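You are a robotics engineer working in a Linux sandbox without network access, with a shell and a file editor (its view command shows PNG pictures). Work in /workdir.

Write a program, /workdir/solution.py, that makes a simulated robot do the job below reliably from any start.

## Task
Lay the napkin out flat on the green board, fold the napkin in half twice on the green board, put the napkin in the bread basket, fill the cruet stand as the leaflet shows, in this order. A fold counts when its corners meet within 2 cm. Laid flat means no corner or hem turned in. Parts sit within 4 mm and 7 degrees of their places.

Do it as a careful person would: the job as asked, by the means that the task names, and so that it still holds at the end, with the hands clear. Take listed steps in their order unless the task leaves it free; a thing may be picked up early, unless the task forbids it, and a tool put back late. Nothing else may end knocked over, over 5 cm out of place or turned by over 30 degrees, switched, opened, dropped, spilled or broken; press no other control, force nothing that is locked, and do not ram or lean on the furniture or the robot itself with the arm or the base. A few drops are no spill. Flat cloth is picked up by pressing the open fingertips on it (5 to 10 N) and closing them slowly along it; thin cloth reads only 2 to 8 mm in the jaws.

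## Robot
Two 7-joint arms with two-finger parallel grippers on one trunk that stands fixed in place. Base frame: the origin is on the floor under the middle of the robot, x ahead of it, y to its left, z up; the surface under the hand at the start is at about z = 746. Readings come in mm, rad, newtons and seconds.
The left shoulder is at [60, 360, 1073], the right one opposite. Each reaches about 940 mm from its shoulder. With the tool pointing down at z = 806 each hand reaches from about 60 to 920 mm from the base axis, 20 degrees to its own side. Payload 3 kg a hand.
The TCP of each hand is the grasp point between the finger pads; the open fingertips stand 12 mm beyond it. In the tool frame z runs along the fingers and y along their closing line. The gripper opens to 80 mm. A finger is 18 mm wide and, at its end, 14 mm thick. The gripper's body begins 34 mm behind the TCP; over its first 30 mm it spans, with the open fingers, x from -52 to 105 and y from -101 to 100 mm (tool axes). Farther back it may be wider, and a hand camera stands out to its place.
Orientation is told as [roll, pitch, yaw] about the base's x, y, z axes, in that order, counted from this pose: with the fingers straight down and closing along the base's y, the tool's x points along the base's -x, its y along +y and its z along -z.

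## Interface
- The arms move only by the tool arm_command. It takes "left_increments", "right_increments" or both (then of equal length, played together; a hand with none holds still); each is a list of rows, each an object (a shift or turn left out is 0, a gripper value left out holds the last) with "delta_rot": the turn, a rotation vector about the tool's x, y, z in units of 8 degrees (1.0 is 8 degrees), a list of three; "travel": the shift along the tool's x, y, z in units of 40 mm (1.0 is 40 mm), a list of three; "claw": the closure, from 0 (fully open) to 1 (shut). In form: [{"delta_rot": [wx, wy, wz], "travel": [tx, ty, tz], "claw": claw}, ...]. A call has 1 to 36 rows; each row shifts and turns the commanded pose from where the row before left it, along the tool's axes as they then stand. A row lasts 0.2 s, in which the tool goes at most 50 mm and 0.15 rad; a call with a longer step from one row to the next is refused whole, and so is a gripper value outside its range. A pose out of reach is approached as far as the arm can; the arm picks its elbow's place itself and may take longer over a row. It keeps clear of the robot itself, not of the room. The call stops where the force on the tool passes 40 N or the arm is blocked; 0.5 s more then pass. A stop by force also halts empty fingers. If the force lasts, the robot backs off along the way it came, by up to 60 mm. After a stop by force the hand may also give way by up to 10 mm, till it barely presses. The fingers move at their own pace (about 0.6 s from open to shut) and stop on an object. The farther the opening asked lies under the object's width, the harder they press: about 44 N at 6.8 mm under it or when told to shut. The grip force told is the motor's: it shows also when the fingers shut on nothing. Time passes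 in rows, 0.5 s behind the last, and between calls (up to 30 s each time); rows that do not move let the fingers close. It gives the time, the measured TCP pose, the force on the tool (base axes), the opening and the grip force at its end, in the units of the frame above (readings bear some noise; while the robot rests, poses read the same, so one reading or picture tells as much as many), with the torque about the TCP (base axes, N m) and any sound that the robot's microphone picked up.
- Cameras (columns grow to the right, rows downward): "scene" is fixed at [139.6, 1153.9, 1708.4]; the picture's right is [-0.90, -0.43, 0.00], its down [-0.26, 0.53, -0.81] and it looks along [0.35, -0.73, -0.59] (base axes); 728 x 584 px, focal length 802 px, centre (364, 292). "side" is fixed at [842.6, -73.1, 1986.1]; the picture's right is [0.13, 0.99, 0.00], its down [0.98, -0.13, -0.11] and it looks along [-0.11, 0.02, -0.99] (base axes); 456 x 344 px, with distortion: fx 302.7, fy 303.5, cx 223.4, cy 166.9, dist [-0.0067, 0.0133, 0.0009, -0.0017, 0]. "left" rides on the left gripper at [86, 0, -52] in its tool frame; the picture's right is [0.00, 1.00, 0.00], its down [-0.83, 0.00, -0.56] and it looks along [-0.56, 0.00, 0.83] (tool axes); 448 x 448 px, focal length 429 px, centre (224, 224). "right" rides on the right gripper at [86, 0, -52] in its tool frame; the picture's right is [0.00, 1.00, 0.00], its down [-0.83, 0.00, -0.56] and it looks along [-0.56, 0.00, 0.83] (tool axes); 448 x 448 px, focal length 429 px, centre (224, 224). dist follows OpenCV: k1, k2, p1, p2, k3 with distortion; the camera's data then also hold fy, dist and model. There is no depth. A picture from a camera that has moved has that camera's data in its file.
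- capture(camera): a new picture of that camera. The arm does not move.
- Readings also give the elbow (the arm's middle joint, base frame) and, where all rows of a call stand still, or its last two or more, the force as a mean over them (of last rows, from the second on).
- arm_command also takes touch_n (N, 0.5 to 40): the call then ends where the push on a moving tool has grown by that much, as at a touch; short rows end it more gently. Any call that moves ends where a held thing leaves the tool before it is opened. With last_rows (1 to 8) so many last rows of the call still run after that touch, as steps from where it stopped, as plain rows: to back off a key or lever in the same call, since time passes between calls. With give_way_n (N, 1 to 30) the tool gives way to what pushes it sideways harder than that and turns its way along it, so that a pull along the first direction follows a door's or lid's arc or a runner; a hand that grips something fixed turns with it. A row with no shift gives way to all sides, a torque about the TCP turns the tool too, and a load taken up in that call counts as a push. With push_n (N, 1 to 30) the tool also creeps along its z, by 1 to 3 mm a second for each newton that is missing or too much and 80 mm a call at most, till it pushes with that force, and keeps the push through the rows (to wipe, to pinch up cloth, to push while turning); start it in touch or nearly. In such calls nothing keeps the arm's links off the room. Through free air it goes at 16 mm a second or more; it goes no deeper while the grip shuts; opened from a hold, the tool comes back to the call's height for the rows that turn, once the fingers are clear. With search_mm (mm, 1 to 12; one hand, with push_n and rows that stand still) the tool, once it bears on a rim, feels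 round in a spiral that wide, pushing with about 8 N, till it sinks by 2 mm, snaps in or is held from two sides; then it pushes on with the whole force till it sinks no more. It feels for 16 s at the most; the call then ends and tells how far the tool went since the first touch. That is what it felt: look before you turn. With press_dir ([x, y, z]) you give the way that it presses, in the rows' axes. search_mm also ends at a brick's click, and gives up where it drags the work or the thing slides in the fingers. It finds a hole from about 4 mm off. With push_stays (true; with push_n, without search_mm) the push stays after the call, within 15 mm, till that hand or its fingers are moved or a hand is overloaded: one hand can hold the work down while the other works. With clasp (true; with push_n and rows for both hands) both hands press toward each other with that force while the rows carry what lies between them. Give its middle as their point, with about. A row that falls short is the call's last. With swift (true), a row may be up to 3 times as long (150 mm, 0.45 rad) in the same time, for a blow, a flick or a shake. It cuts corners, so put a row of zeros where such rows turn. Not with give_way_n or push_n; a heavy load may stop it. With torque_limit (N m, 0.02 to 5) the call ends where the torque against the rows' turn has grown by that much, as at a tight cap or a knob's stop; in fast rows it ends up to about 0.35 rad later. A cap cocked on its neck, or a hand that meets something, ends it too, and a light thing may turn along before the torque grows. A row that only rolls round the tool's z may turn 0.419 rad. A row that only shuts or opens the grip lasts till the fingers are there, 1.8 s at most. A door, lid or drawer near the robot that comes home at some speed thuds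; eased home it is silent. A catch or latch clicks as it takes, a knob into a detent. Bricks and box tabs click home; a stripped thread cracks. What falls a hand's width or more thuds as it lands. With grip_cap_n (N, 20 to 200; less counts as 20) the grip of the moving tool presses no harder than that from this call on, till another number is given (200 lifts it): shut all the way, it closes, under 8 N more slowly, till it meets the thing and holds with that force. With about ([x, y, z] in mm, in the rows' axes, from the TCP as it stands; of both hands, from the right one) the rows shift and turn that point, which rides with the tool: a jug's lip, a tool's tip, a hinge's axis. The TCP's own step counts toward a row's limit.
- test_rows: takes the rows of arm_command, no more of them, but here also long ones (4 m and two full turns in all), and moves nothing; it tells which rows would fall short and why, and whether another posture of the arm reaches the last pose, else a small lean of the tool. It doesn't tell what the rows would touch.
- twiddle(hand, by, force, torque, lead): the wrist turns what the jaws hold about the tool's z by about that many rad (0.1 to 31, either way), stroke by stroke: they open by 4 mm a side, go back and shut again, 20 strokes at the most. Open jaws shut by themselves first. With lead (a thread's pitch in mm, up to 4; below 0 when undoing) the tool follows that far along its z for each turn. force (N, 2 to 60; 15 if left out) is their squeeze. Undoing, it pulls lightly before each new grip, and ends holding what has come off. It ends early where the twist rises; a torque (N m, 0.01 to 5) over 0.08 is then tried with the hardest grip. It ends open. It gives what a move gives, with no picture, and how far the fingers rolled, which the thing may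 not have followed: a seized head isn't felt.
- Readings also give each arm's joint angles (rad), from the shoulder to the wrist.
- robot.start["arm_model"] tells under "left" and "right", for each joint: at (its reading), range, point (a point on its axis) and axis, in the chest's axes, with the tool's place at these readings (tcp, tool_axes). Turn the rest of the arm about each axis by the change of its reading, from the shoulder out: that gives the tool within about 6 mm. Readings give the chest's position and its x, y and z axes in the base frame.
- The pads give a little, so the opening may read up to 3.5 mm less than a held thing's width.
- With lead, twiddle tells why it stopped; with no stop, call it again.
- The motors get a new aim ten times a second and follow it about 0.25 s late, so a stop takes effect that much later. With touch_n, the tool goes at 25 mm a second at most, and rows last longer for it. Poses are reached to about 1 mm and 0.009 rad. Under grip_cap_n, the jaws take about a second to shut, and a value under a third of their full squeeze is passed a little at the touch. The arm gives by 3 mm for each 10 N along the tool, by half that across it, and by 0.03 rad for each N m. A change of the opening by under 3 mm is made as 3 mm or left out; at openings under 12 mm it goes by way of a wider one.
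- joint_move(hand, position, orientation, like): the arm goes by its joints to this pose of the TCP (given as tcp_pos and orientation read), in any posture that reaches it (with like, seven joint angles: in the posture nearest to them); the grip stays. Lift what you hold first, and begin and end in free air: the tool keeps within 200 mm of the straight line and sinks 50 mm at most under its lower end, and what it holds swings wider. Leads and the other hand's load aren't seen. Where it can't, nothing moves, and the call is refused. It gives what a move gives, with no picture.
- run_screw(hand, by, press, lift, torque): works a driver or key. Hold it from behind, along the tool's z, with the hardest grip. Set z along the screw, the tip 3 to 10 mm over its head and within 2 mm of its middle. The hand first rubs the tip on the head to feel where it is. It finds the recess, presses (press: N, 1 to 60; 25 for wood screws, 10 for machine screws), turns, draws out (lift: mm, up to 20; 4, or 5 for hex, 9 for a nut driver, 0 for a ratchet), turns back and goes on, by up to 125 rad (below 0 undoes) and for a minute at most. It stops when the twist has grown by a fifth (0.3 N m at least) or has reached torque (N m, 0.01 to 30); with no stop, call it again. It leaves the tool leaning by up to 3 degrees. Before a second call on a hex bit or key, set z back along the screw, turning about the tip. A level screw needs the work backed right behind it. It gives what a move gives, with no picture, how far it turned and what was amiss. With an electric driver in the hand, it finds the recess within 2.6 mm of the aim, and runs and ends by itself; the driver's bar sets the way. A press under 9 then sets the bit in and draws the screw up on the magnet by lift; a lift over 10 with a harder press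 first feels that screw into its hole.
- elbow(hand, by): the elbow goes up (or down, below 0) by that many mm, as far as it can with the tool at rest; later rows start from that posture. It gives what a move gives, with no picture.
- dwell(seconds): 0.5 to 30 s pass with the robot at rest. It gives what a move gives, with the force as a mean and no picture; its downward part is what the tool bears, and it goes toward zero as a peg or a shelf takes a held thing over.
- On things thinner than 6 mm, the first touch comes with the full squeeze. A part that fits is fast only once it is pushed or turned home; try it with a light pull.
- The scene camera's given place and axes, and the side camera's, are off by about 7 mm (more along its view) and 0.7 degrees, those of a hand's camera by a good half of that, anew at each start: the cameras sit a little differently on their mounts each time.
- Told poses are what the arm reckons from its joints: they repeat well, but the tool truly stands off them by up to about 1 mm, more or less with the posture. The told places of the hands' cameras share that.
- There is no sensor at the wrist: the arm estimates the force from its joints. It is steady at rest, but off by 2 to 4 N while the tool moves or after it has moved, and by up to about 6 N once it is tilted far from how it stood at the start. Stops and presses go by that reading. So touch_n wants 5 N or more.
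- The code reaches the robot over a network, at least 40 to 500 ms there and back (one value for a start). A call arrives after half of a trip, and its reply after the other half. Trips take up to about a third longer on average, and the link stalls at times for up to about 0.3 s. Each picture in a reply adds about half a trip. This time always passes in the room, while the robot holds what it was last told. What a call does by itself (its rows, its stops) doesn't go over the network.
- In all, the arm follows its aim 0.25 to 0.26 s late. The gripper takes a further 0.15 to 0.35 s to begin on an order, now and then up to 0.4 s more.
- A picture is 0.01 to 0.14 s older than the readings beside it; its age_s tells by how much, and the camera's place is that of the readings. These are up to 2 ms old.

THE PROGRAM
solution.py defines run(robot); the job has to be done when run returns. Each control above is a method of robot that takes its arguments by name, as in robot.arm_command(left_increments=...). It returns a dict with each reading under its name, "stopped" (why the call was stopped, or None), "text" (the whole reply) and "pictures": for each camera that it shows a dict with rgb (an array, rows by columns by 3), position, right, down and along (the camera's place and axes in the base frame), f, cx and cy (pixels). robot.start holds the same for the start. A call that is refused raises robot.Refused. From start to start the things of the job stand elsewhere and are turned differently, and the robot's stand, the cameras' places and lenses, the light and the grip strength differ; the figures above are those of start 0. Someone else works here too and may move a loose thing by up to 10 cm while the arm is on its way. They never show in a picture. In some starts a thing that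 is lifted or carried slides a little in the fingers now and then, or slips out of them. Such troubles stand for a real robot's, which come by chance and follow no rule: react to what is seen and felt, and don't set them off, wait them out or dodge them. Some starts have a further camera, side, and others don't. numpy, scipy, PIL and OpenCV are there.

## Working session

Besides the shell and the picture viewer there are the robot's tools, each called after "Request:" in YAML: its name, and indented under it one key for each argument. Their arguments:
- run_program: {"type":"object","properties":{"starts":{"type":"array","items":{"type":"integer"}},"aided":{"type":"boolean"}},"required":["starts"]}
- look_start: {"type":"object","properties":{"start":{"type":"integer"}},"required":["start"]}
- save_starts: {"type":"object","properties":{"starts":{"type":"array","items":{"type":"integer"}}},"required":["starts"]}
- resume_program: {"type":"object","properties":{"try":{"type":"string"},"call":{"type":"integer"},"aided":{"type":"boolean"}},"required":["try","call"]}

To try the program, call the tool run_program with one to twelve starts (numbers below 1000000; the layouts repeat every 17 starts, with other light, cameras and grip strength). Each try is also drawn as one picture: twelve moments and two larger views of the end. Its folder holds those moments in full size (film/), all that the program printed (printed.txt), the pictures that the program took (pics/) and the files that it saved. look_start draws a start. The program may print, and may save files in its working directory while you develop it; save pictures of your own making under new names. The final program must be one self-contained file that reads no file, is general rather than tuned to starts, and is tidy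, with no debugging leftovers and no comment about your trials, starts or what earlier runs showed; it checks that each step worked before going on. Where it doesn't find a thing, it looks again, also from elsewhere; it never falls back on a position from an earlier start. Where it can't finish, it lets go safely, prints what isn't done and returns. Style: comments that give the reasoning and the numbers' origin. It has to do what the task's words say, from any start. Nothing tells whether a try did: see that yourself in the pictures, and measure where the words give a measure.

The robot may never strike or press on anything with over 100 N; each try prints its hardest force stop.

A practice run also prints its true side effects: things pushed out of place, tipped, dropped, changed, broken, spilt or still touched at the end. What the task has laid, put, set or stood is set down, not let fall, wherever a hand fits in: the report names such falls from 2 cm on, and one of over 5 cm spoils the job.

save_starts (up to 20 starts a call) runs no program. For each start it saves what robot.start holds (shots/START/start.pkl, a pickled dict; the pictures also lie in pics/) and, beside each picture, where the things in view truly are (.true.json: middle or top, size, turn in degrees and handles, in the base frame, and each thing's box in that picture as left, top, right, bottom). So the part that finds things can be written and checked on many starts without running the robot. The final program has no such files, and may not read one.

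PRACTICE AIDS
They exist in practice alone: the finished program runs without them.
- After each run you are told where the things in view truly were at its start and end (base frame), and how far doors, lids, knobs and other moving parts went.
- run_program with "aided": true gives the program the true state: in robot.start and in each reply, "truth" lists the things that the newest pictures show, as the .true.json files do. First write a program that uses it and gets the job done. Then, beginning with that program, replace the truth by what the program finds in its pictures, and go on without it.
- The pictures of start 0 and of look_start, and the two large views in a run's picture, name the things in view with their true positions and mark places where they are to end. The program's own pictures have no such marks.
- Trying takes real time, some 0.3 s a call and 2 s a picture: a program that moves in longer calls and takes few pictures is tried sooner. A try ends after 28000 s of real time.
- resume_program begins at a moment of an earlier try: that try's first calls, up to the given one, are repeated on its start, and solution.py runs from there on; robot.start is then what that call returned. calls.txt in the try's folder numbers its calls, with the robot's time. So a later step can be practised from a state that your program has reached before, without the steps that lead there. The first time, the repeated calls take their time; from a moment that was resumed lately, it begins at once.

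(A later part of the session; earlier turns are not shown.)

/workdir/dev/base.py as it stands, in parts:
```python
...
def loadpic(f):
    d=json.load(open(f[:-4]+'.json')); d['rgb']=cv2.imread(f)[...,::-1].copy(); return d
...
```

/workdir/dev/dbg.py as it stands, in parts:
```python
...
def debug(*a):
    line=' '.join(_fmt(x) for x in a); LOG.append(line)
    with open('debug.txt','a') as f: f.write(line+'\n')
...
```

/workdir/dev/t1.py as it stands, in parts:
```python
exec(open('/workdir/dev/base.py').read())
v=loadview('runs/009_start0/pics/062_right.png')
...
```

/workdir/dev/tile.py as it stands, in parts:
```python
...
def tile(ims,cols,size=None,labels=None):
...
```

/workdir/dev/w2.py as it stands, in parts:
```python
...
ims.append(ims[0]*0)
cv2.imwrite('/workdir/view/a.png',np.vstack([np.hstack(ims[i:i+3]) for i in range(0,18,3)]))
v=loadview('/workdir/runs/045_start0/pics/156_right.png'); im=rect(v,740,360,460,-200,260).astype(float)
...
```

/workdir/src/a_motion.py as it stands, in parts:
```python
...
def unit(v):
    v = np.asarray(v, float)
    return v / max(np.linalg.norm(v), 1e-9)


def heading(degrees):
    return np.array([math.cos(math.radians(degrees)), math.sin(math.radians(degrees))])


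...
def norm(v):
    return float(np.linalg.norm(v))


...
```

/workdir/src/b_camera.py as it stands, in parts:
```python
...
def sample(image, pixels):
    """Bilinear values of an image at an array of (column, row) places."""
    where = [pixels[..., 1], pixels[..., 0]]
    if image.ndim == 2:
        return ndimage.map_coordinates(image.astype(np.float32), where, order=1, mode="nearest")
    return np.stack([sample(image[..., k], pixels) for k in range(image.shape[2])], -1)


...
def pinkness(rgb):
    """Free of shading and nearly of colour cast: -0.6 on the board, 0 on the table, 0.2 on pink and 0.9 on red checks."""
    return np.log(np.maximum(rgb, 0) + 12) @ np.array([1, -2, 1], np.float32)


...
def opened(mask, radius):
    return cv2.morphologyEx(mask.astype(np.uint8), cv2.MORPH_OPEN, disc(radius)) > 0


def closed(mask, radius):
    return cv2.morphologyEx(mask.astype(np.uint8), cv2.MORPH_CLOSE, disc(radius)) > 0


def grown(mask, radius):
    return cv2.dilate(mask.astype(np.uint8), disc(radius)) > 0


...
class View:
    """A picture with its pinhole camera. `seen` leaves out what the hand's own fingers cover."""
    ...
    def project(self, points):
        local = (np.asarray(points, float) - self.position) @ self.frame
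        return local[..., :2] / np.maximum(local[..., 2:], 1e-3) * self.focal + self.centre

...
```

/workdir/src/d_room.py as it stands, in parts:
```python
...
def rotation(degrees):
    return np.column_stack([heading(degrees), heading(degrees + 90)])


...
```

```bash
cd /workdir; cat src/h_then_fold.py src/z_main.py; cat dev/dbg.py dev/known.py dev/a1.py dev/b1.py dev/exp.sh dev/base.py dev/log.sh dev/show.sh
```

```text
# ----------------------------------------------------------------------------- folding and serving

OVERHANG = 19.0         # enough for the pads to hold, and not so much that the hem droops out of their reach
EVEN = 0.9              # the checks of one wavy layer stretch by up to 0.6, those under a flap's edge by 3 and more
ATTEMPTS = 12


def is_folded(napkin, before):
    """Whether the outline is half of the one before, which is given by its left, near, right and far side.

    A layer that misses by 17 mm along the fold's way makes the outline longer by half of that, and wider by all of it if across."""
    sides, (corners, along) = napkin.sides(), napkin.dents()
    longer, wider = sides[::2] - before[::2] / 2, sides[1::2] - before[1::2].max()
    if np.abs(longer).max() < 40:
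        debug("folded?", longer, wider, corners, along, napkin.unevenness())
    return (along < 12 and corners.max() < 20 and np.abs(longer).max() < 8.5 and np.abs(wider).max() < 15 and
            napkin.unevenness() < EVEN)


def lies_as(napkin, before):
    """Whether the cloth has kept its shape, but for what droops over the table's edge."""
    return 0.93 < napkin.area / before.area < 1.04 and napkin.dents()[1] < 12


def unbent(quad, lengths):
    """The quad with its near corners where they would lie if they did not droop, given its left and right side."""
    far_left, near_left, near_right, far_right = quad
    return np.array([far_left, far_left + unit(near_left - far_left) * lengths[0],
                     far_right + unit(near_right - far_right) * lengths[1], far_right])


def reach_beyond(napkin, corner, way, outward):
    """How far the cloth reaches beyond a far corner's expected place, along the fold's way and outward."""
    def reach(start, along, lines):
        points = start + np.arange(-30, 22)[:, None, None] * along + lines
        seen = napkin.plan.at(napkin.plan.seen, points).min(0) > 0.5
        return np.percentile(napkin.plan.at(napkin.mask, points).sum(0)[seen], 30) - 30 if seen.any() else 0.0
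    ahead = reach(corner, way, np.arange(-30, -11, 3)[:, None] * outward)
    return np.array([ahead, reach(corner + way * ahead, outward, np.arange(-22, -7, 3)[:, None] * way)])


class Hold:
    """How a hand holds a hem by its faces: closing along `way`, with its camera outward.

    Leaning about the closing line leaves the pads as they are; a positive `aside` draws the wrist away from the shoulder."""

    def __init__(self, hand, way, edge):
        self.way, self.edge, self.yaw, self.aside = way, edge, bearing(way) - 90 * OUTWARD[hand], 0.0
        self.aside = min((20 - reach_left(hand, self.at(edge, BOARD_Z, 35, 79))) / 2.2, 20)

    def at(self, xy, z, tilt, opening=0, wider=0.0):
        """The pose with the near fingertip at a point."""
        tip = Rotation.from_rotvec(np.r_[self.way[1], -self.way[0], 0] * tilt, degrees=True).as_matrix()
        p = pose_from(np.zeros(3), tip @ axes(pose((0, 0), 0, self.yaw, heading(self.yaw) * (wider - self.aside))), self.yaw)
        return by_tip(xy, z + abs(self.aside) / 6, p[3], p[4:], self.way, opening)


class Folder(Spreader):
    """A pinch from above leaves too long a tail for an exact fold. So the hem is slid a little over the table's
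    front edge and taken by its faces, with all of its layers."""

    def on_edge(self, u, v):
        return self.board.world((self.worker.table_edge + u, v))

    def overhang(self, xy):
        return self.worker.table_edge - self.board.local(xy)[..., 0]

    def at_edge(self, holds, *stations):
        """Paths for the near fingertips; a station is its distance behind the edge, its height, the tilt and the opening."""
        return {h: [hold.at(hold.edge + heading(self.board.yaw) * u, TABLE_Z + high, tilt, opening) for u, high, tilt, opening in stations]
                for h, hold in holds.items()}

    def apart(self, poses):
        """The poses moved apart till the hands have the room that they are given on free ways."""
        gap = gap_between_arms(poses["left"], poses["right"]) if len(poses) == 2 else math.inf
        return {h: p + np.r_[heading(self.board.yaw + 90) * OUTWARD[h] * max(0.0, 30 - gap) * 0.6, 0, 0, 0, 0] for h, p in poses.items()}

    def scoop(self, spots, way):
        """Bring the near finger up under the overhanging cloth and close the far one on it. `spots` are the v's.

        Returns each hand's hold, or None."""
        worker = self.worker
        holds = {h: Hold(h, way, self.on_edge(0, v)) for h, v in spots.items()}
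        # Hands at the two corners of a narrow end must lean apart by 4 degrees each, on the mean.
        close = len(spots) == 2 and spots["left"] - spots["right"] < 200
        asides = np.maximum([hold.aside for hold in holds.values()], -4 * close)
        for hold, aside in zip(holds.values(), asides - (asides.mean() + 4) * close):
            hold.aside = aside
        along = functools.partial(self.at_edge, holds)
        if worker.go(self.apart({h: path[0] for h, path in along((50, 110, 0, 79)).items()}), 79):
            return None
        # The hem droops by up to 18 mm. The tilt keeps the far finger above the cloth; close to the robot
        # there is less room for it, since the gripper's body must stay above the robot's own base.
        low, tilt = (-25, 29) if self.on_edge(0, 0)[0] > 290 else (-19, 21)
        stopped = (worker.move(along((-32, 35, 12, 79)), 25) or worker.move(along((-32, low, tilt, 79), (-7, low, tilt, 79)), 10) or
                   worker.move(along((-3, -9, 29, 79), (-3, 6, 29, 79)), 5) or
                   worker.move(along((1, 6, 22, 0)), 3, [79, 0]) or worker.grip(spots, [0] * 4, grip_cap_n=20))
        debug("scoop", stopped, [worker.width(h) for h in spots], [hold.aside for hold in holds.values()],
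              [worker.now[h + "_joint angles"][2::2] for h in spots])
        if not stopped and all(0.5 < worker.width(h) < 17 for h in spots):
            worker.held.update(holds)
            return holds
        self.leave_edge(holds)
        return None

    def leave_edge(self, holds):
        worker = self.worker
        worker.move(self.at_edge(holds, (-3, 10, 22, 70)), 6, [min(map(worker.width, holds)), 70])
        worker.held.clear()
        worker.move(self.at_edge(holds, (-30, 16, 15, 70), (-30, 40, 8, 70), (50, 110, 0, 70)), 15)
        worker.move(self.apart({h: worker.aim[h] for h in holds}))

    def fold_over(self, napkin, near, far, layers):
        """Take the overhanging hem close to its corners and lay it on the far one. Corners are given by hand."""
        worker = self.worker
        way, width = unit(sum(far[h] - near[h] for h in HANDS)), norm(near["left"] - near["right"])
        # On the strip the hands need all the room there is; its left side is the open one, where the layers may not be flush.
        inset = dict(zip(HANDS, (38, 38) if layers == 1 else (18, 12)))
        starts, ends = ({h: line[h] + (line[other_hand(h)] - line[h]) * inset[h] / width for h in HANDS} for line in (near, far))
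        holds = self.scoop({h: self.board.local(xy)[1] for h, xy in starts.items()}, way)
        if holds is None:
            return
        # What lies in the jaws reaches beyond the fingertips' place once it is let go.
        tails, wider = {h: self.overhang(xy) - 1 for h, xy in starts.items()}, 6 * (layers - 1)

        def arc(hand, angle, slack, tilt):
            """On a bow round the fold line, a little inside the cloth's length so that the lower half stays put."""
            half = (ends[hand] - starts[hand]) / 2
            along, high = heading(angle) * (norm(half) - tails[hand] - 6) * (1 - slack)
            return holds[hand].at(starts[hand] + half + unit(half) * (6 - along), BOARD_Z + 10 + high, tilt, 0, wider * min(angle / 85, 1))
        bow = [{h: arc(h, *station) for h in HANDS} for station in
               ((15, 0, 15), (35, 0.03, 5), (60, 0.05, 0), (85, 0.07, 0), (110, 0.12, 0), (135, 0.14, -5), (155, 0.1, -10))]
        self.place = np.mean([ends[h] * 0.6 + starts[h] * 0.4 for h in HANDS], 0)
        if not self.carry(bow, 18):
            # Laid back the way it came, the cloth is likely to be ready for another try.
            passed = np.argmin([norm((station["right"] - worker.aim["right"])[:3]) for station in bow])
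            worker.move({h: [station[h] for station in bow[:passed][::-1]] + path for h, path in self.at_edge(holds, (0, 14, 20, 0)).items()}, 18)
            return self.leave_edge(holds)
        # From here each camera sees a far corner. What the closing jaws have drawn in is missing there and is added to the tail.
        across = rotation(90) @ way
        moved = {h: reach_beyond(Napkin(worker.picture(h), self.board), far[h], way, across * OUTWARD[h]) -
                 reach_beyond(napkin, far[h], way, across * OUTWARD[h]) for h in HANDS}
        aside = np.clip((moved["left"][1] - moved["right"][1]) / 3, -8, 8) * across
        goals = {h: ends[h] + aside + way * (np.clip(1.5 * moved[h][0], -24, 6) - tails[h] - (4, 14)[layers - 1]) for h in HANDS}
        debug("moved", moved, tails, far)
        debug("  true", truly())
        if self.carry([{h: holds[h].at(goals[h], BOARD_Z + 14, -10, 0, wider) for h in HANDS}], 8) or worker.held:
            worker.move({h: holds[h].at(goals[h], BOARD_Z + 14, -5, 50, wider) for h in HANDS}, 5, [0, 50])
            worker.grip(HANDS, [50] * 2)
            worker.held.clear()
        worker.move(self.apart({h: raised(worker.aim[h], 50) for h in HANDS}), 20)

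    def fold(self, whole, layers):
        """Fold the flat napkin, or the strip that comes of it, in half. Returns the result, or None if it must be laid flat anew."""
        def ordered(napkin):
            # The strip's open side is the long one that faces away from the robot; it is turned to the left.
            longest = np.argsort(napkin.sides())[2:] if layers == 2 else [0]
            first = max(longest, key=lambda i: (napkin.quad[i] + napkin.quad[i - 3]) @ heading(self.board.yaw + 45))
            return np.roll(napkin.quad, -first, 0), np.roll(napkin.sides(), -first)

        # The left hand's camera must keep off the bottles; the narrow strip is best taken midway between the shoulders.
        v, leeway = (-37, 10) if layers == 1 else (np.clip(-self.board.centre[1], -95, 25), 15)
        napkin, (_, sides), failed = whole, ordered(whole), False
        for _ in range(14):
            far_left, near_left, near_right, far_right = quad = unbent(ordered(napkin)[0], sides[::2])
            hem, middle = (near_left + near_right) / 2, quad.mean(0)
            turn = wrap(self.board.yaw + 90 - bearing(near_left - near_right))
            debug("hem", self.overhang([near_left, near_right]), self.board.local(hem), turn)
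            if not failed and np.abs(self.overhang([near_left, near_right]) - OVERHANG).max() < 4 and abs(self.board.local(hem)[1] - v) < leeway:
                self.fold_over(napkin, {"left": near_left, "right": near_right}, {"left": far_left, "right": far_right}, layers)
                failed = True
            else:
                if layers == 1:
                    spots = {h: hem + rotation(self.board.yaw - turn) @ (95, 115 * OUTWARD[h]) for h in HANDS}
                    spots["left"] -= heading(self.board.yaw + 90) * max(0.0, self.board.local(spots["left"])[1] - 88)
                else:
                    spots = {h: middle + unit(middle - hem) * far for h, far in zip(HANDS, (-82, 125))}
                # A hem that has been let fall hangs straight down; drawn back onto the table, it straightens.
                goal, failed = self.on_edge(15 if failed else -OVERHANG - 2, v), False
                if not self.slide(spots, middle, goal + rotation(turn) @ (middle - hem), turn):
                    return None
            napkin = self.see()
            if is_folded(napkin, sides):
                return napkin
            if not lies_as(napkin, whole):
                return None
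        return None

    def lower_into_basket(self, length, reach):
        """The packet hangs `length` below the fingertips; laid along a diagonal, its tip lies `reach` beyond the middle."""
        worker, basket, plans = self.worker, self.worker.basket, []
        stations = ((reach - 35, length + 55, 35), (reach - 35, length - 5, 35), (reach - 60, length - 30, 35),
                    (reach - 0.55 * length, 0.62 * length, 30), (reach - 0.85 * length, 0.27 * length, 18), (reach - length + 3, 16, 10))
        for quarter in range(-2, 2):
            way, yaw = heading(basket.yaw + 45 + 90 * quarter), basket.yaw + 135 + 90 * quarter
            leans = [reaching("right", by_tip(basket.centre + way * far, BASKET_Z + high, yaw, way * tilt, way, 0))[4:] for far, high, tilt in stations]
            path = [by_tip(basket.centre + way * far, BASKET_Z + high, yaw, lean, way, 0) for (far, high, _), lean in zip(stations, leans)]
            path.append(by_tip(basket.centre + way * (reach - length - 10), BASKET_Z + 16, yaw, leans[-1] - way * 2, way, 34))
            if reach_left("right", np.array(path)).min() > 4 and worker.clearance(np.array(path), 0).min() > 4:
                plans.append((sum(map(norm, leans)) + abs(yaw - 90) / 10, path))
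        debug("basket plans", [plan[0] for plan in plans])
        if not plans:
            raise GiveUp("the hand does not reach into the bread basket")
        over, *down, opened_up = min(plans, key=lambda plan: plan[0])[1]
        if self.play([{"right": over}], 25) and self.play([{"right": p} for p in down], 13):
            worker.move({"right": opened_up}, 4, [0, 34])
            worker.grip(["right"], [34] * 3)
            worker.held.clear()
            worker.move({"right": reaching("right", raised(worker.aim["right"], 70))}, 15)
        self.place = worker.aim["right"][:2]

    def serve(self, folded):
        """Take the packet by the corner where its four layers end, and lay it in the basket. True once it is seen there."""
        worker, packet, loose = self.worker, folded, heading(self.board.yaw + 45)
        for _ in range(8):
            middle = packet.quad.mean(0)
            tip = max(packet.quad, key=lambda corner: (corner - middle) @ loose)
            turn, reach, loose = wrap(self.board.yaw + 180 - bearing(tip - middle)), norm(tip - middle), -heading(self.board.yaw)
            if abs(turn) < 7 and abs(self.overhang(tip) - 32) < 6:
                v, length = self.board.local(tip)[1], 2 * reach - self.overhang(tip) + 4
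                if holds := self.scoop({"right": v}, heading(self.board.yaw)):
                    lift = ((5, 44, 15), (50, 134, 10), (110, length + 55, 10))
                    if self.carry([{"right": holds["right"].at(self.on_edge(u, v), BOARD_Z + high, tilt)} for u, high, tilt in lift], 20):
                        self.lower_into_basket(length, reach + 9)
                    self.let_go(list(worker.held))
            else:
                if not self.slide({"right": middle}, middle, self.on_edge(reach - 32, -60), turn * 1.02):
                    return False
                worker.locate_basket()
            packet = self.see()
            debug("in basket", worker.basket.local(packet.quad.mean(0)), packet.sides(), packet.unevenness())
            if worker.basket.covers(packet.outline, -4).all():
                return np.abs(packet.sides() - SIDE / 2).max() < 22 and packet.unevenness() < EVEN
            if not lies_as(packet, folded):
                return False
        return False

    def fold_and_serve(self):
        """Whatever slips or misses its mark, the napkin is laid flat again and the steps are made anew."""
        for _ in range(ATTEMPTS):
            strip = self.fold(self.lay_flat(), 1)
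            packet = strip and self.fold(strip, 2)
            if packet and self.serve(packet):
                return
        raise GiveUp("the napkin does not lie folded in the basket")


# ----------------------------------------------------------------------------- the job

def withdraw(worker):
    """Open the hands, which hold nothing aloft by now, and take them away from the work."""
    for hand in HANDS:
        with contextlib.suppress(worker.robot.Refused):
            worker.grip([hand], [max(worker.width(hand), 40)] * 3)
            worker.held.pop(hand, None)
            if worker.go({hand: REST[hand]}):
                worker.move({hand: reaching(hand, raised(worker.aim[hand], 100))}, 20)


def run(robot):
    worker = Worker(robot)
    open_steps = ["the napkin is not folded and in the bread basket", "the cruet stand is not filled"]
    try:
        worker.survey()
        worker.locate_basket()
        worker.feel_table_edge()
        Folder(worker).fold_and_serve()
        del open_steps[0]
        Cruets(worker).fill()
        del open_steps[0]
    except (GiveUp, robot.Refused) as reason:
        print(f"Not done: {'; '.join(open_steps)}. Reason: {reason}")
    withdraw(worker)

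import pickle, time, os
def nap(r,tag=''):
    for t in r.get('truth',[]):
        if t['name']=='napkin':
            print('   NAP',tag,np.array(t['own_corners']).astype(int).tolist(),t['lies_open'],t['top_z']); return np.array(t['own_corners'])
def truth(r,name):
    return next((t for t in r.get('truth',[]) if t['name']==name),None)
class Logged:
    def __init__(s,robot,verbose=True):
        s.r=robot; s.start=robot.start; s.Refused=robot.Refused; s.v=verbose; s.n=0; ARMM.extend([robot.start['arm_model']] if 'arm_model' in robot.start else [])
    def __getattr__(s,name):
        f=getattr(s.r,name)
        def call(**k):
            r=f(**k); s.n+=1; s.last=r
            if name=='arm_command' and s.v:
                hs=[h for h in HANDS if h+'_increments' in k]
                print('  #%d t=%.0f'%(s.n,r['time']),*['%s %s F%s w%.1f'%(h[0],r[h+'_tcp_pos'],r[h+'_ft_force'],r[h+'_grip_width']) for h in hs],{a:b for a,b in k.items() if 'incr' not in a} or '',(r['stopped'] or '')[:110])
            if name=='arm_command' and (r['stopped'] and 'as much as was asked' not in r['stopped'] or 'short' in r['text'] or 'reach' in r['text']):
                debug('  !!',s.n,(r['stopped'] or '').replace('(the readings are from after the stop)','').split(';')[0][11:],[l[:5]+l[l.find('(row'):][:60] for l in r['text'].split('\n') if 'out of reach' in l],'sw',[swivel(r,h) for h in HANDS])
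            return r
        return call

def _fmt(x):
    if isinstance(x,dict): return '{'+' '.join('%s:%s'%(k,_fmt(v)) for k,v in x.items())+'}'
    if isinstance(x,(np.ndarray,list,tuple)): return '['+' '.join(_fmt(v) for v in x)+']'
    if isinstance(x,(float,np.floating)): return ('%.2f'%x if abs(x)<3 else '%.1f'%x if abs(x)<30 else '%.0f'%x)
    return str(x)
LOG=[]
def debug(*a):
    line=' '.join(_fmt(x) for x in a); LOG.append(line)
    with open('debug.txt','a') as f: f.write(line+'\n')
OFFSET=np.zeros(2)
SNAP=[0]; ROBOT=[]
def snap(N,C=None):
    im=np.clip(N.plan.rgb*1.1,0,255).astype(np.uint8).copy(); o=N.plan.origin; I=lambda p:tuple(np.round(p-o).astype(int).tolist())
    if C is None: SNAP[0]+=1
    m=(360,360)
    if N.area:
        cv2.polylines(im,[(N.outline-o).round().astype(np.int32)],True,(0,255,255),1)
        m=np.clip(((N.outline.min(0)+N.outline.max(0))/2-o).astype(int),240,480)
    for c in C or []:
        if c.red is not None:
            for h in c.hems: cv2.line(im,I(c.tip),I(c.tip+h*35),((255,255,255),(255,160,0),(255,0,255))[c.red],2)
        cv2.putText(im,'%d'%(c.score*100),I(c.tip-c.inward*22+(-10,5)),0,.6,(255,255,0) if c.red is not None else (90,140,255),2)
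    t=ROBOT and truth(ROBOT[0].last,'napkin')
    if t:
        for k in t['own_corners']: cv2.circle(im,I(N.plan.view.locate(N.plan.view.project(k),747)),5,(0,60,255),2)
        if C is None: debug('  snap',SNAP[0],'#%d'%ROBOT[0].n,t['lies_open'],np.array(t['own_corners']),t['top_z'])
    cv2.imwrite('n%02d.png'%SNAP[0],im[m[1]-240:m[1]+240,m[0]-240:m[0]+240,::-1])

def wrist_of(r,h):
    M=ARMM[0][h]; q=np.array(r[h+'_joint angles'])-M['at']; p=np.array(M['point'][5],float)
    for j in (3,2,1,0): o=np.array(M['point'][j]); p=o+Rotation.from_rotvec(np.array(M['axis'][j])*q[j]).apply(p-o)
    return p+[0,0,1073.]
ARMM=[]
def swivel(r,h):
    if not ARMM: return 0
    a=unit(wrist_of(r,h)-SHOULDER[h]); e=np.array(r[h+'_elbow'])-SHOULDER[h]; side=unit(np.cross([0,0,1.],a)); up=np.cross(a,side)
    return round(math.degrees(math.atan2(e@side*OUTWARD[h],e@up)))
def truly():
    t=truth(ROBOT[0].capture(camera='scene'),'napkin'); return np.array(t['own_corners']) if t else None
CAL={51: ([-2.77, -2.57, -5.98, 0.23, -0.38, 0.1, 0.8, -4.92, 6.59, 0.28, 0.43, 0.05], [644.7, 40.27, 0.01], [860.0, -351.0, 1.04], -244.0), 54: ([-0.54, 1.61, 5.68, -0.12, -0.27, -0.02, 2.84, 4.09, 2.5, -0.07, 0.2, -0.02], [643.83, 90.92, 0.13], [870.0, -301.0, 12.4], -243.0), 55: ([-1.83, 1.13, -2.52, 0.3, -0.35, -0.02, 3.98, -1.15, -1.66, 0.28, 0.2, 0.1], [544.01, -60.04, 0.12], [844.0, -409.0, -0.56], -243.0), 59: ([-1.33, 0.82, 2.04, -0.16, 0.31, -0.01, 1.61, 2.35, 0.88, -0.11, 0.07, 0.19], [694.63, -61.6, -0.14], [929.0, -411.0, -4.0], -244.0), 60: ([0.73, -2.51, 2.51, 0.41, 0.21, 0.2, -2.27, -2.96, -4.8, 0.12, -0.08, 0.14], [543.13, 38.91, 0.08], [760.0, -325.0, -3.1], -243.0), 61: ([1.38, 4.01, 3.01, -0.21, 0.23, 0.04, -0.83, -1.01, 4.73, -0.04, 0.36, 0.3], [496.28, -10.0, -0.13], [745.0, -357.0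, 20.2], -245.0), 64: ([-1.47, 1.24, 3.71, -0.05, -0.27, -0.06, 0.46, -0.89, 4.01, 0.02, -0.01, 0.27], [594.65, 90.67, 0.08], [824.0, -303.0, 13.1], -244.0), 67: ([-0.75, -1.4, 0.56, -0.07, 0.01, -0.07, 2.35, 3.4, 9.82, -0.3, 0.34, 0.01], [644.72, 90.79, 0.09], [895.0, -247.0, 23.2], -244.0)}
def known(robot,start=None):
    """Skips the survey: the calibration of an earlier run of the same start, told by the true basket and board."""
    if 'arm_model' not in robot.start: ARMM.append(pickle.loads(ARM0))
    robot=Logged(robot,0); ROBOT.append(robot); A=Worker(robot)
    if start is None:
        T={t['name']:t for t in reversed(robot.start['truth'])}; g=lambda n:np.array(T[n].get('top') or T[n].get('centre') or T[n].get('middle'))[:2]
        start=min(CAL,key=lambda s:norm(g('green board')-CAL[s][1][:2])+norm(g('bread basket')-CAL[s][2][:2]))
    m,c,b,e=CAL[start]; A.mounts={'left':np.array(m[:6]),'right':np.array(m[6:])}
    A.board=Block(c[:2],c[2],(205,210),746); A.table_edge=e; A.basket=Basket(b[:2],b[2],(123,123),782); A.keep_to_board()
    return robot,A
def run(robot):
    robot,A=known(robot); C=Folder(A); N=C.see(); snap(N,N.corners); C.take(C.choose(N,False),False)
    if not A.held: N=C.see(); C.take(C.choose(N,False),False)
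    h=list(A.held)[0]
    debug(A.move({h:[raised(A.aim[h],300),pose((540,-20),1330,-60)]},30))
    debug(A.go({'left':camera_pose((540,-20,1010),370,-90,90)},80),A.now['left_joint angles'])
    for yaw in range(-60,181,40):
        debug(A.move({h:pose((540,-20),1330,yaw)},30)); A.wait(1.0)
        r=robot.capture(camera='left'); t=truth(r,'napkin'); debug(yaw,robot.n,np.array(t['own_corners']) if t else None)
    robot.capture(camera='scene')
LIMIT=950
class Late(Exception): pass
def run(robot):
    robot=Logged(robot,0); ROBOT.append(robot); A=Worker(robot); old=A.picture
    def picture(h):
        if A.now['time']>LIMIT: raise Late()
        return old(h)
    A.picture=picture
    try:
        A.survey(); debug('MOUNTS',{h:m for h,m in A.mounts.items()},A.board.centre,A.board.yaw); pickle.dump((A.mounts,A.board.centre,A.board.yaw),open('cal.pkl','wb'))
        A.locate_basket(); A.feel_table_edge(); C=Folder(A); C.fold_and_serve(); debug('DONE',A.now['time'])
    except (GiveUp,Late) as e: debug('GIVEUP',repr(e))
#!/bin/bash
# usage: dev/exp.sh file.py  -> solution.py = sources + debug helpers + experiment
cd /workdir; cat src/[a-y]_*.py dev/dbg.py "$@" > solution.py; python3 -m py_compile solution.py
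import glob,json,os,sys,pickle
import numpy as np,cv2
sys.path.insert(0,'/workdir/dev')
from tile import tile
exec(''.join(open(f).read() for f in sorted(glob.glob('/workdir/src/[a-y]_*.py'))))
def loadpic(f):
    d=json.load(open(f[:-4]+'.json')); d['rgb']=cv2.imread(f)[...,::-1].copy(); return d
def loadview(f): return View(loadpic(f))
def save(name,im): cv2.imwrite('/workdir/view/'+name+'.png',im[...,::-1] if im.ndim==3 else im)
#!/bin/bash
cd /workdir; for d in runs/$1*; do echo "== $d"; grep -v "snap\|^basket\|^play stopped in row .* the force on the tool ch" $d/debug.txt | sed -E 's/ -?0\.00 -?0\.00\]/]/g; s/ None\]/]/g; s/the force on the tool passed its limit at/FORCE/; s/^(span [0-9]+ \S+).*/\1/' | awk '/^span/{s=s" "$2"/"$3;next}{if(s)print "span"s;s="";print}' | cut -c1-${2:-150}; done
#!/bin/bash
# dev/show.sh run cols size [glob]
cd /workdir; python3 - "$@" <<'P'
import sys,glob,cv2; sys.path.insert(0,'dev'); from tile import tile
run,cols,size,*g=sys.argv[1:]; fs=[f for d in sorted(glob.glob(f'runs/{run}*')) for p in (g or ['n*.png']) for f in sorted(glob.glob(d+'/'+p))]
cv2.imwrite('view/a.png',tile([cv2.imread(f) for f in fs],int(cols),int(size),[f.split('start')[1][:-4] for f in fs]))
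P
```

```bash
cd /workdir; ls runs/094_start55 runs/094_start55/pics; for s in 55 60 64; do grep -v snap runs/094_start$s/debug.txt | tail -9 | cut -c1-200; done; cat dev/tile.py; cat dev/arm0.py | cut -c1-150
```

```text
runs/094_start55:
calls.txt
debug.txt
film
film.png
n01.png
pics
printed.txt
solution.py

runs/094_start55/pics:
000_left.json
000_left.png
000_right.json
000_right.png
000_scene.json
000_scene.png
000_side.json
000_side.png
005_right.json
005_right.png
019_left.json
019_left.png
023_left.json
023_left.png
026_left.json
026_left.png
030_left.json
030_left.png
034_left.json
034_left.png
037_left.json
037_left.png
041_left.json
041_left.png
042_scene.json
042_scene.png
20 20 [[580 10.0 917] [544 -21.0 1031] [554 -22.0 1301] [515 -86 1038]]
None
60 23 [[554 30 917] [544 -19.0 1031] [553 -11.0 1301] [566 -83 1037]]
None
100 26 [[519 27.0 917] [543 -19.0 1032] [544 -4.0 1301] [600 -57 1038]]
None
140 29 [[495 2.00 916] [544 -21.0 1031] [531 -7.0 1299] [609 -8.0 1039]]
None
180 32 [[494 -35 916] [544 -20.0 1030] [525 -15.0 1298] [584 35 1040]]
20 20 [[623 -67 1064] [543 38 921] [475 -31 1044] [538 -6.0 1301]]
None
60 23 [[635 0.00 1063] [503 24.0 921] [504 -66 1042] [530 -12.0 1300]]
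None
100 26 [[603 48 1063] [482 -2.00 921] [545 -79 1041] [528 -21.0 1299]]
None
140 29 [[549 71 1063] [483 -44 921] [580 -61 1041] [531 -29.0 1299]]
None
180 32 [[485 54 1062] [513 -74 921] [596 -25.0 1040] [539 -33 1299]]
20 19 [[579 -39 1042] [551 -30 1301] [492 16.0 1043] [546 -16.0 906]]
None
60 22 [[581 -10.0 1042] [555 -20.0 1301] [480 -46 1045] [536 -16.0 907]]
None
100 25 [[569 6.0 1042] [551 -11.0 1300] [509 -82 1046] [525 -28.0 906]]
None
140 28 [[540 20.0 1041] [542 -6.0 1300] [549 -93 1049] [534 -21.0 906]]
None
180 31 [[516 12.0 1041] [533 -9.0 1300] [593 -78 1054] [537 -20.0 905]]
import sys,cv2,numpy as np
def tile(ims,cols,size=None,labels=None):
    out=[]
    for i,im in enumerate(ims):
        if size: 
            k=size/max(im.shape[:2]); im=cv2.resize(im,None,fx=k,fy=k,interpolation=cv2.INTER_CUBIC if k>1 else cv2.INTER_AREA)
        if im.ndim==2: im=cv2.cvtColor(im,cv2.COLOR_GRAY2BGR)
        im=im.copy()
        if labels: cv2.putText(im,str(labels[i]),(4,16),0,.5,(0,255,255),1,cv2.LINE_AA)
        out.append(im)
    H=max(i.shape[0] for i in out); W=max(i.shape[1] for i in out)
    cols=min(cols,len(out)); rows=-(-len(out)//cols)
    M=np.zeros((rows*H,cols*W,3),np.uint8)
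    for i,im in enumerate(out): M[i//cols*H:i//cols*H+im.shape[0],i%cols*W:i%cols*W+im.shape[1]]=im
    return M
if __name__=='__main__':
    out,cols,size,*fs=sys.argv[1:]
    cv2.imwrite(out,tile([cv2.imread(f) for f in fs],int(cols),int(size),['/'.join(f.split('/')[-3:]).replace('pics/','').replace('runs/','') for f in fs]))
ARM0= b'\x80\x04\x95\xad\x06\x00\x00\x00\x00\x00\x00}\x94(\x8c\x04left\x94}\x94(\x8c\x02at\x94]\x94(G?\xb7\x0e,\x12\xad\x81\xaeG?i\xb9\x0e\xa9\xe6\xee
```

```bash
cd /workdir; cat > src/f_shape.py <<'EOF'


class Drape:
    """The shape of the hanging cloth, carved out of the outlines that it shows while the holding hand turns it.

    `points` are the middles of 4 mm cubes, round the holder's axis and as they would stand with its yaw at 0."""

    PITCH = 4.0
    LOWEST, HIGHEST = 905.0, 1210.0     # lower down the bottles show behind the cloth

    def __init__(self, axis, sights):
        self.axis = np.array(axis[:2], float)
        ticks = np.arange(-140, 141, self.PITCH)
        points = np.stack(np.meshgrid(ticks, ticks, np.arange(self.LOWEST, self.HIGHEST, self.PITCH)), -1).reshape(-1, 3)
        points = points[np.hypot(points[:, 0], points[:, 1]) < 140]
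        for view, yaw in sights:
            # The cloth sways a little from one picture to the next, so each outline is given 4 mm more.
            cloth = grown(self.outline(view), 5) | ~view.seen
            points = points[sample(cloth, view.project(self.turned(points, yaw))) > 0.5]
        self.points = points

    def turned(self, points, yaw):
        return np.concatenate([self.axis + points[..., :2] @ rotation(yaw).T, points[..., 2:]], -1)

    def outline(self, view):
        """Pink checks stand about 0.2 over the room, whatever the colour cast. The white ones are closed over."""
        pink = cv2.GaussianBlur(pinkness(view.rgb), (0, 0), 1)
        rays = view.rays(np.stack(np.indices(pink.shape)[::-1], -1))
        home = self.axis - view.position[:2]
        at_axis = view.position + rays * (norm(home) / (rays[..., :2] @ unit(home)))[..., None]
        near = (np.linalg.norm(at_axis[..., :2] - self.axis, axis=-1) < 150) & (at_axis[..., 2] > self.LOWEST - 5) & view.seen
        labels, count = ndimage.label(closed(opened(near & (pink > np.percentile(pink[near], 40) + 0.15), 1), 13))
        reds = np.bincount(labels[(labels > 0) & (pink > 0.5)], minlength=count + 1)
        return ndimage.binary_fill_holes(labels == np.argmax(reds)) & (reds.max() > 100)

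    def lag(self, view, yaw):
        """By how many degrees the cloth stands turned against the hand in this view."""
        seen = cv2.resize(grown(self.outline(view), 5).astype(np.uint8), None, fx=0.125, fy=0.125, interpolation=cv2.INTER_NEAREST) > 0

        def misfit(more):
            pixels = np.clip((view.project(self.turned(self.points, yaw + more)) / 8).round().astype(int), 0, len(seen) - 1)
            expected = np.zeros_like(seen)
            expected[pixels[:, 1], pixels[:, 0]] = True
            return (expected ^ seen).sum() + abs(more) / 2
        return min(range(-36, 37, 3), key=misfit)

    def bite(self, way, steep):
        """Where level fingers that come along a bearing meet the tip that stands out toward them, `steep` degrees downward.

        Returns that point, 22 mm above the tip, and how thick the cloth is there across the fingers."""
        along, across = (self.points[:, :2] @ rotation(way)).T
        high = self.points[:, 2]
        level = high[np.argmin(np.c_[along, high] @ heading(steep))] + 26
        slab = np.abs(high - level) < 7
        if not slab.any():
            return np.r_[0, 0, level], math.inf
        front, back = along[slab].min() + 4, along[slab].max() - 4
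        depth = min(front + 20, (front + back) / 2)
        taken = across[slab & (along < depth + 12)]
        return np.r_[rotation(way) @ (depth, (taken.min() + taken.max()) / 2), level], np.ptp(taken)
EOF
cat > dev/t10.py <<'EOF'
exec(open('/workdir/dev/base.py').read())
import re,time
ims=[]
for s in (55,60,64):
    fs=sorted(glob.glob(f'/workdir/runs/094_start{s}/pics/*_left.png'))[-7:]
    L=[l for l in open(f'/workdir/runs/094_start{s}/debug.txt') if re.match(r'-?\d+ \d+ \[\[',l)]
    yaws=list(range(-60,181,40)); T={int(l.split()[0]):np.array(re.findall(r'-?[\d.]+',l[l.find('['):]),float).reshape(4,3) for l in L}
    V=[View(loadpic(f),opening=80) for f in fs]
    t=time.time(); D=Drape((540,-20),list(zip(V,yaws))[1:6]); print(s,len(D.points),D.points[:,2].min(),time.time()-t,[D.lag(v,y) for v,y in zip(V,yaws)])
    tr=T[60].copy(); tr[:,:2]=(tr[:,:2]-D.axis)@rotation(60); print(tr.round())
    for steep in (25,):
        for way in range(0,360,15):
            p,th=D.bite(way,steep); print('   ',steep,way,p.round(),round(th),'d',np.linalg.norm(tr-p,axis=1).min().round())
    for v,y in list(zip(V,yaws))[1:6]:
        im=v.rgb.copy(); c=cv2.findContours(D.outline(v).astype(np.uint8),0,1)[0]; cv2.drawContours(im,c,-1,(0,255,255),1); ims.append(im[::-1,::-1,::-1].copy())
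    top=np.zeros((448,448,3),np.uint8)
    for p in D.points[np.argsort(-D.points[:,2])]:
        if p[2]<1100: cv2.circle(top,(int(224+p[0]*2),int(224-p[1]*2)),4,tuple(int(x) for x in cv2.applyColorMap(np.uint8([[(p[2]-900)*1.25]]),cv2.COLORMAP_JET)[0,0]),-1)
    for p in tr: cv2.putText(top,'o%d'%p[2],(int(219+p[0]*2),int(229-p[1]*2)),0,.6,(255,255,255),2)
    ims.append(top)
cv2.imwrite('/workdir/view/a.png',tile(ims,6,280))
EOF
python3 dev/t10.py
```

```text
55 29092 921.0 0.23699951171875 [30, 0, -3, -3, 3, 3, 30]
[[  50.   13.  917.]
 [   3.   -3. 1031.]
 [  14.   -7. 1301.]
 [ -42.  -54. 1037.]]
    25 0 [-104.   48. 1127.] 80 d 150.0
    25 15 [-111.   45. 1127.] 67 d 151.0
    25 30 [ -47.  -28. 1067.] 75 d 40.0
    25 45 [ -43.  -51. 1131.] 215 d 94.0
    25 60 [  26. -119. 1131.] 14 d 133.0
    25 75 [  22. -115. 1135.] 15 d 132.0
    25 90 [  50. -112. 1131.] 84 d 143.0
    25 105 [  51. -104. 1131.] 99 d 141.0
    25 120 [ 49. -24. 995.] 45 d 62.0
    25 135 [ 50. -24. 995.] 48 d 63.0
    25 150 [ 55. -25. 983.] 48 d 74.0
    25 165 [ 55. -19. 979.] 59 d 70.0
    25 180 [ 52. -12. 979.] 72 d 67.0
    25 195 [ 49.  -2. 959.] 85 d 45.0
    25 210 [ 101.   57. 1115.] 168 d 142.0
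    25 225 [  82.   80. 1119.] 105 d 145.0
    25 240 [  87.   82. 1135.] 100 d 159.0
    25 255 [  84.   96. 1135.] 71 d 165.0
    25 270 [ -12.   56. 1027.] 64 d 61.0
    25 285 [ -20.   55. 1027.] 63 d 63.0
    25 300 [-102.   64. 1131.] 13 d 159.0
    25 315 [ -96.   66. 1131.] 14 d 157.0
    25 330 [-107.   44. 1131.] 75 d 151.0
    25 345 [-100.   44. 1127.] 80 d 145.0<string>:204: RuntimeWarning: divide by zero encountered in log
Traceback (most recent call last):
  File "/workdir/dev/t10.py", line 9, in <module>
    t=time.time(); D=Drape((540,-20),list(zip(V,yaws))[1:6]); print(s,len(D.points),D.points[:,2].min(),time.time()-t,[D.lag(v,y) for v,y in zip(V,yaws)])
                                                                                    ~~~~~~~~~~~~~~~~~^^
ValueError: zero-size array to reduction operation minimum which has no identity
```

View /workdir/view/a.png

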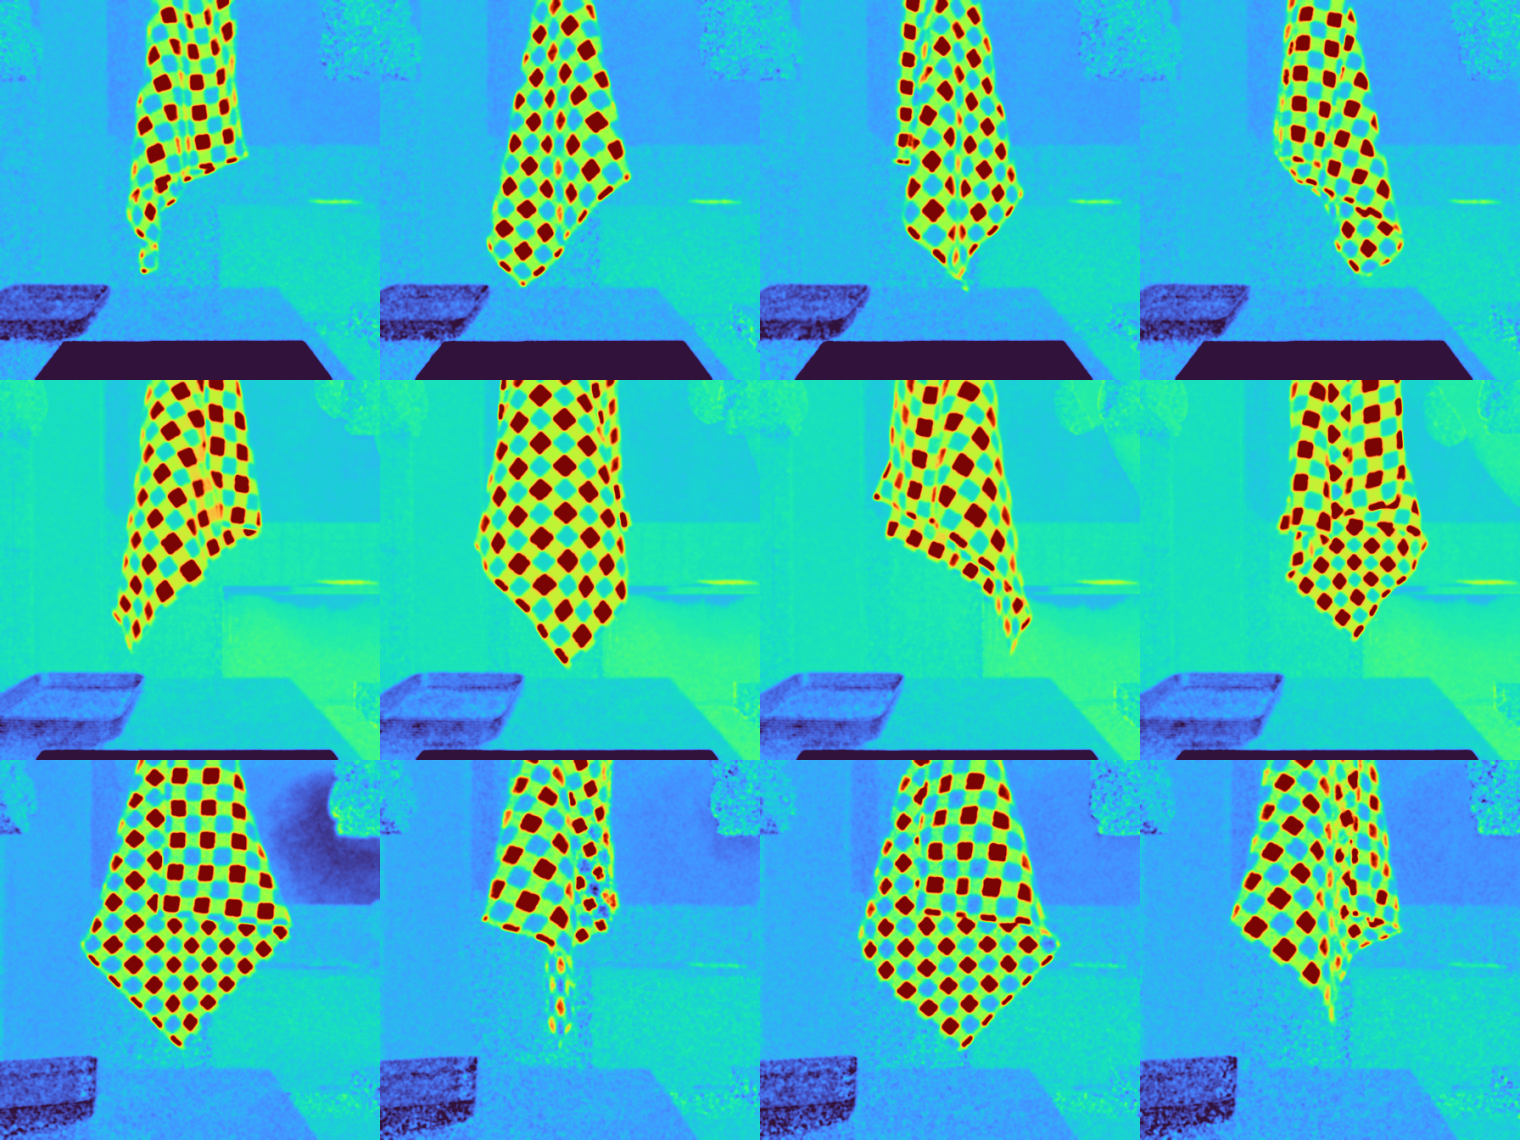

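```bash
cd /workdir; sed -i 's/return np.log(np.maximum(rgb, 0) + 12) @ np.array(\[1, -2, 1\], np.float32)/return np.log(np.maximum(rgb, 0, dtype=np.float32) + 12) @ np.array([1, -2, 1], np.float32)/' src/b_camera.py
sed -i 's/cloth = grown(self.outline(view), 5) | ~view.seen/cloth = grown(self.outline(view), 5)/' src/f_shape.py
sed -i "s/for way in range(0,360,15):/for way in range(0,360,20):/; s/print('   ',steep,way,p.round(),round(th),'d',np.linalg.norm(tr-p,axis=1).min().round())/print('|',way,*p.astype(int),'t%d'%th,'d%d'%np.linalg.norm(tr-p,axis=1).min(),end=' ')/" dev/t10.py; python3 dev/t10.py
```

```text
55 27269 921.0 0.1443784236907959 [18, 3, -3, 0, 0, 0, 30]
[[  50.   13.  917.]
 [   3.   -3. 1031.]
 [  14.   -7. 1301.]
 [ -42.  -54. 1037.]]
| 0 -48 -6 1063 t100 d54 | 20 -49 -22 1063 t80 d41 | 40 -43 -32 1067 t81 d37 | 60 -32 -37 1063 t95 d31 | 80 44 -24 999 t62 d57 | 100 47 -25 999 t54 d59 | 120 49 -24 995 t45 d62 | 140 54 -24 987 t44 d70 | 160 54 -22 979 t51 d71 | 180 52 -12 979 t72 d66 | 200 47 4 959 t100 d42 | 220 43 2 955 t99 d40 | 240 4 44 1011 t93 d51 | 260 -8 54 1027 t69 d58 | 280 -17 56 1027 t65 d62 | 300 -29 46 1039 t82 d59 | 320 -36 24 1039 t120 d48 | 340 -38 13 1043 t133 d46 60 40671 929.0 0.1975994110107422 [0, 0, 0, 3, 0, -3, -9]
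[[  65.  -72. 1063.]
 [  20.   54.  921.]
 [ -58.    8. 1042.]
 [   2.   13. 1300.]]
| 0 -24 16 1023 t80 d39 | 20 -14 0 1027 t110 d46 | 40 -23 -36 1079 t121 d67 | 60 -3 -43 1067 t152 d74 | 80 12 -50 1067 t142 d56 | 100 23 -51 1095 t117 d56 | 120 41 -55 1095 t102 d42 | 140 58 -42 1091 t104 d41 | 160 70 -24 1059 t94 d48 | 180 72 0 1035 t88 d77 | 200 55 35 1003 t77 d91 | 220 43 47 991 t71 d74 | 240 38 46 991 t86 d72 | 260 20 55 975 t87 d54 | 280 15 57 959 t69 d38 | 300 15 51 971 t82 d50 | 320 -11 42 1007 t85 d67 | 340 -24 33 1007 t64 d54 64 42734 921.0 0.18895816802978516 [3, 0, 0, 0, -6, -3, -6]
[[ 2.900e+01 -3.100e+01  1.042e+03]
 [ 8.000e+00 -1.300e+01  1.301e+03]
 [-5.300e+01  3.900e+01  1.045e+03]
 [ 1.000e+00  5.000e+00  9.070e+02]]
| 0 -44 -22 1063 t132 d64 | 20 -52 -47 1059 t93 d85 | 40 -48 -62 1047 t85 d84 | 60 -40 -65 1047 t84 d78 | 80 -31 -70 1043 t93 d72 | 100 -17 -71 1027 t111 d63 | 120 -9 -58 1011 t106 d57 | 140 3 -42 1011 t147 d41 | 160 58 0 1059 t120 d46 | 180 64 22 1055 t108 d64 | 200 59 35 1055 t102 d73 | 220 64 49 1039 t104 d87 | 240 49 57 1039 t111 d90 | 260 39 69 1027 t109 d98 | 280 26 66 1027 t105 d85 | 300 9 60 1027 t118 d67 | 320 12 10 963 t79 d57 | 340 12 -2 955 t99 d49 
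```

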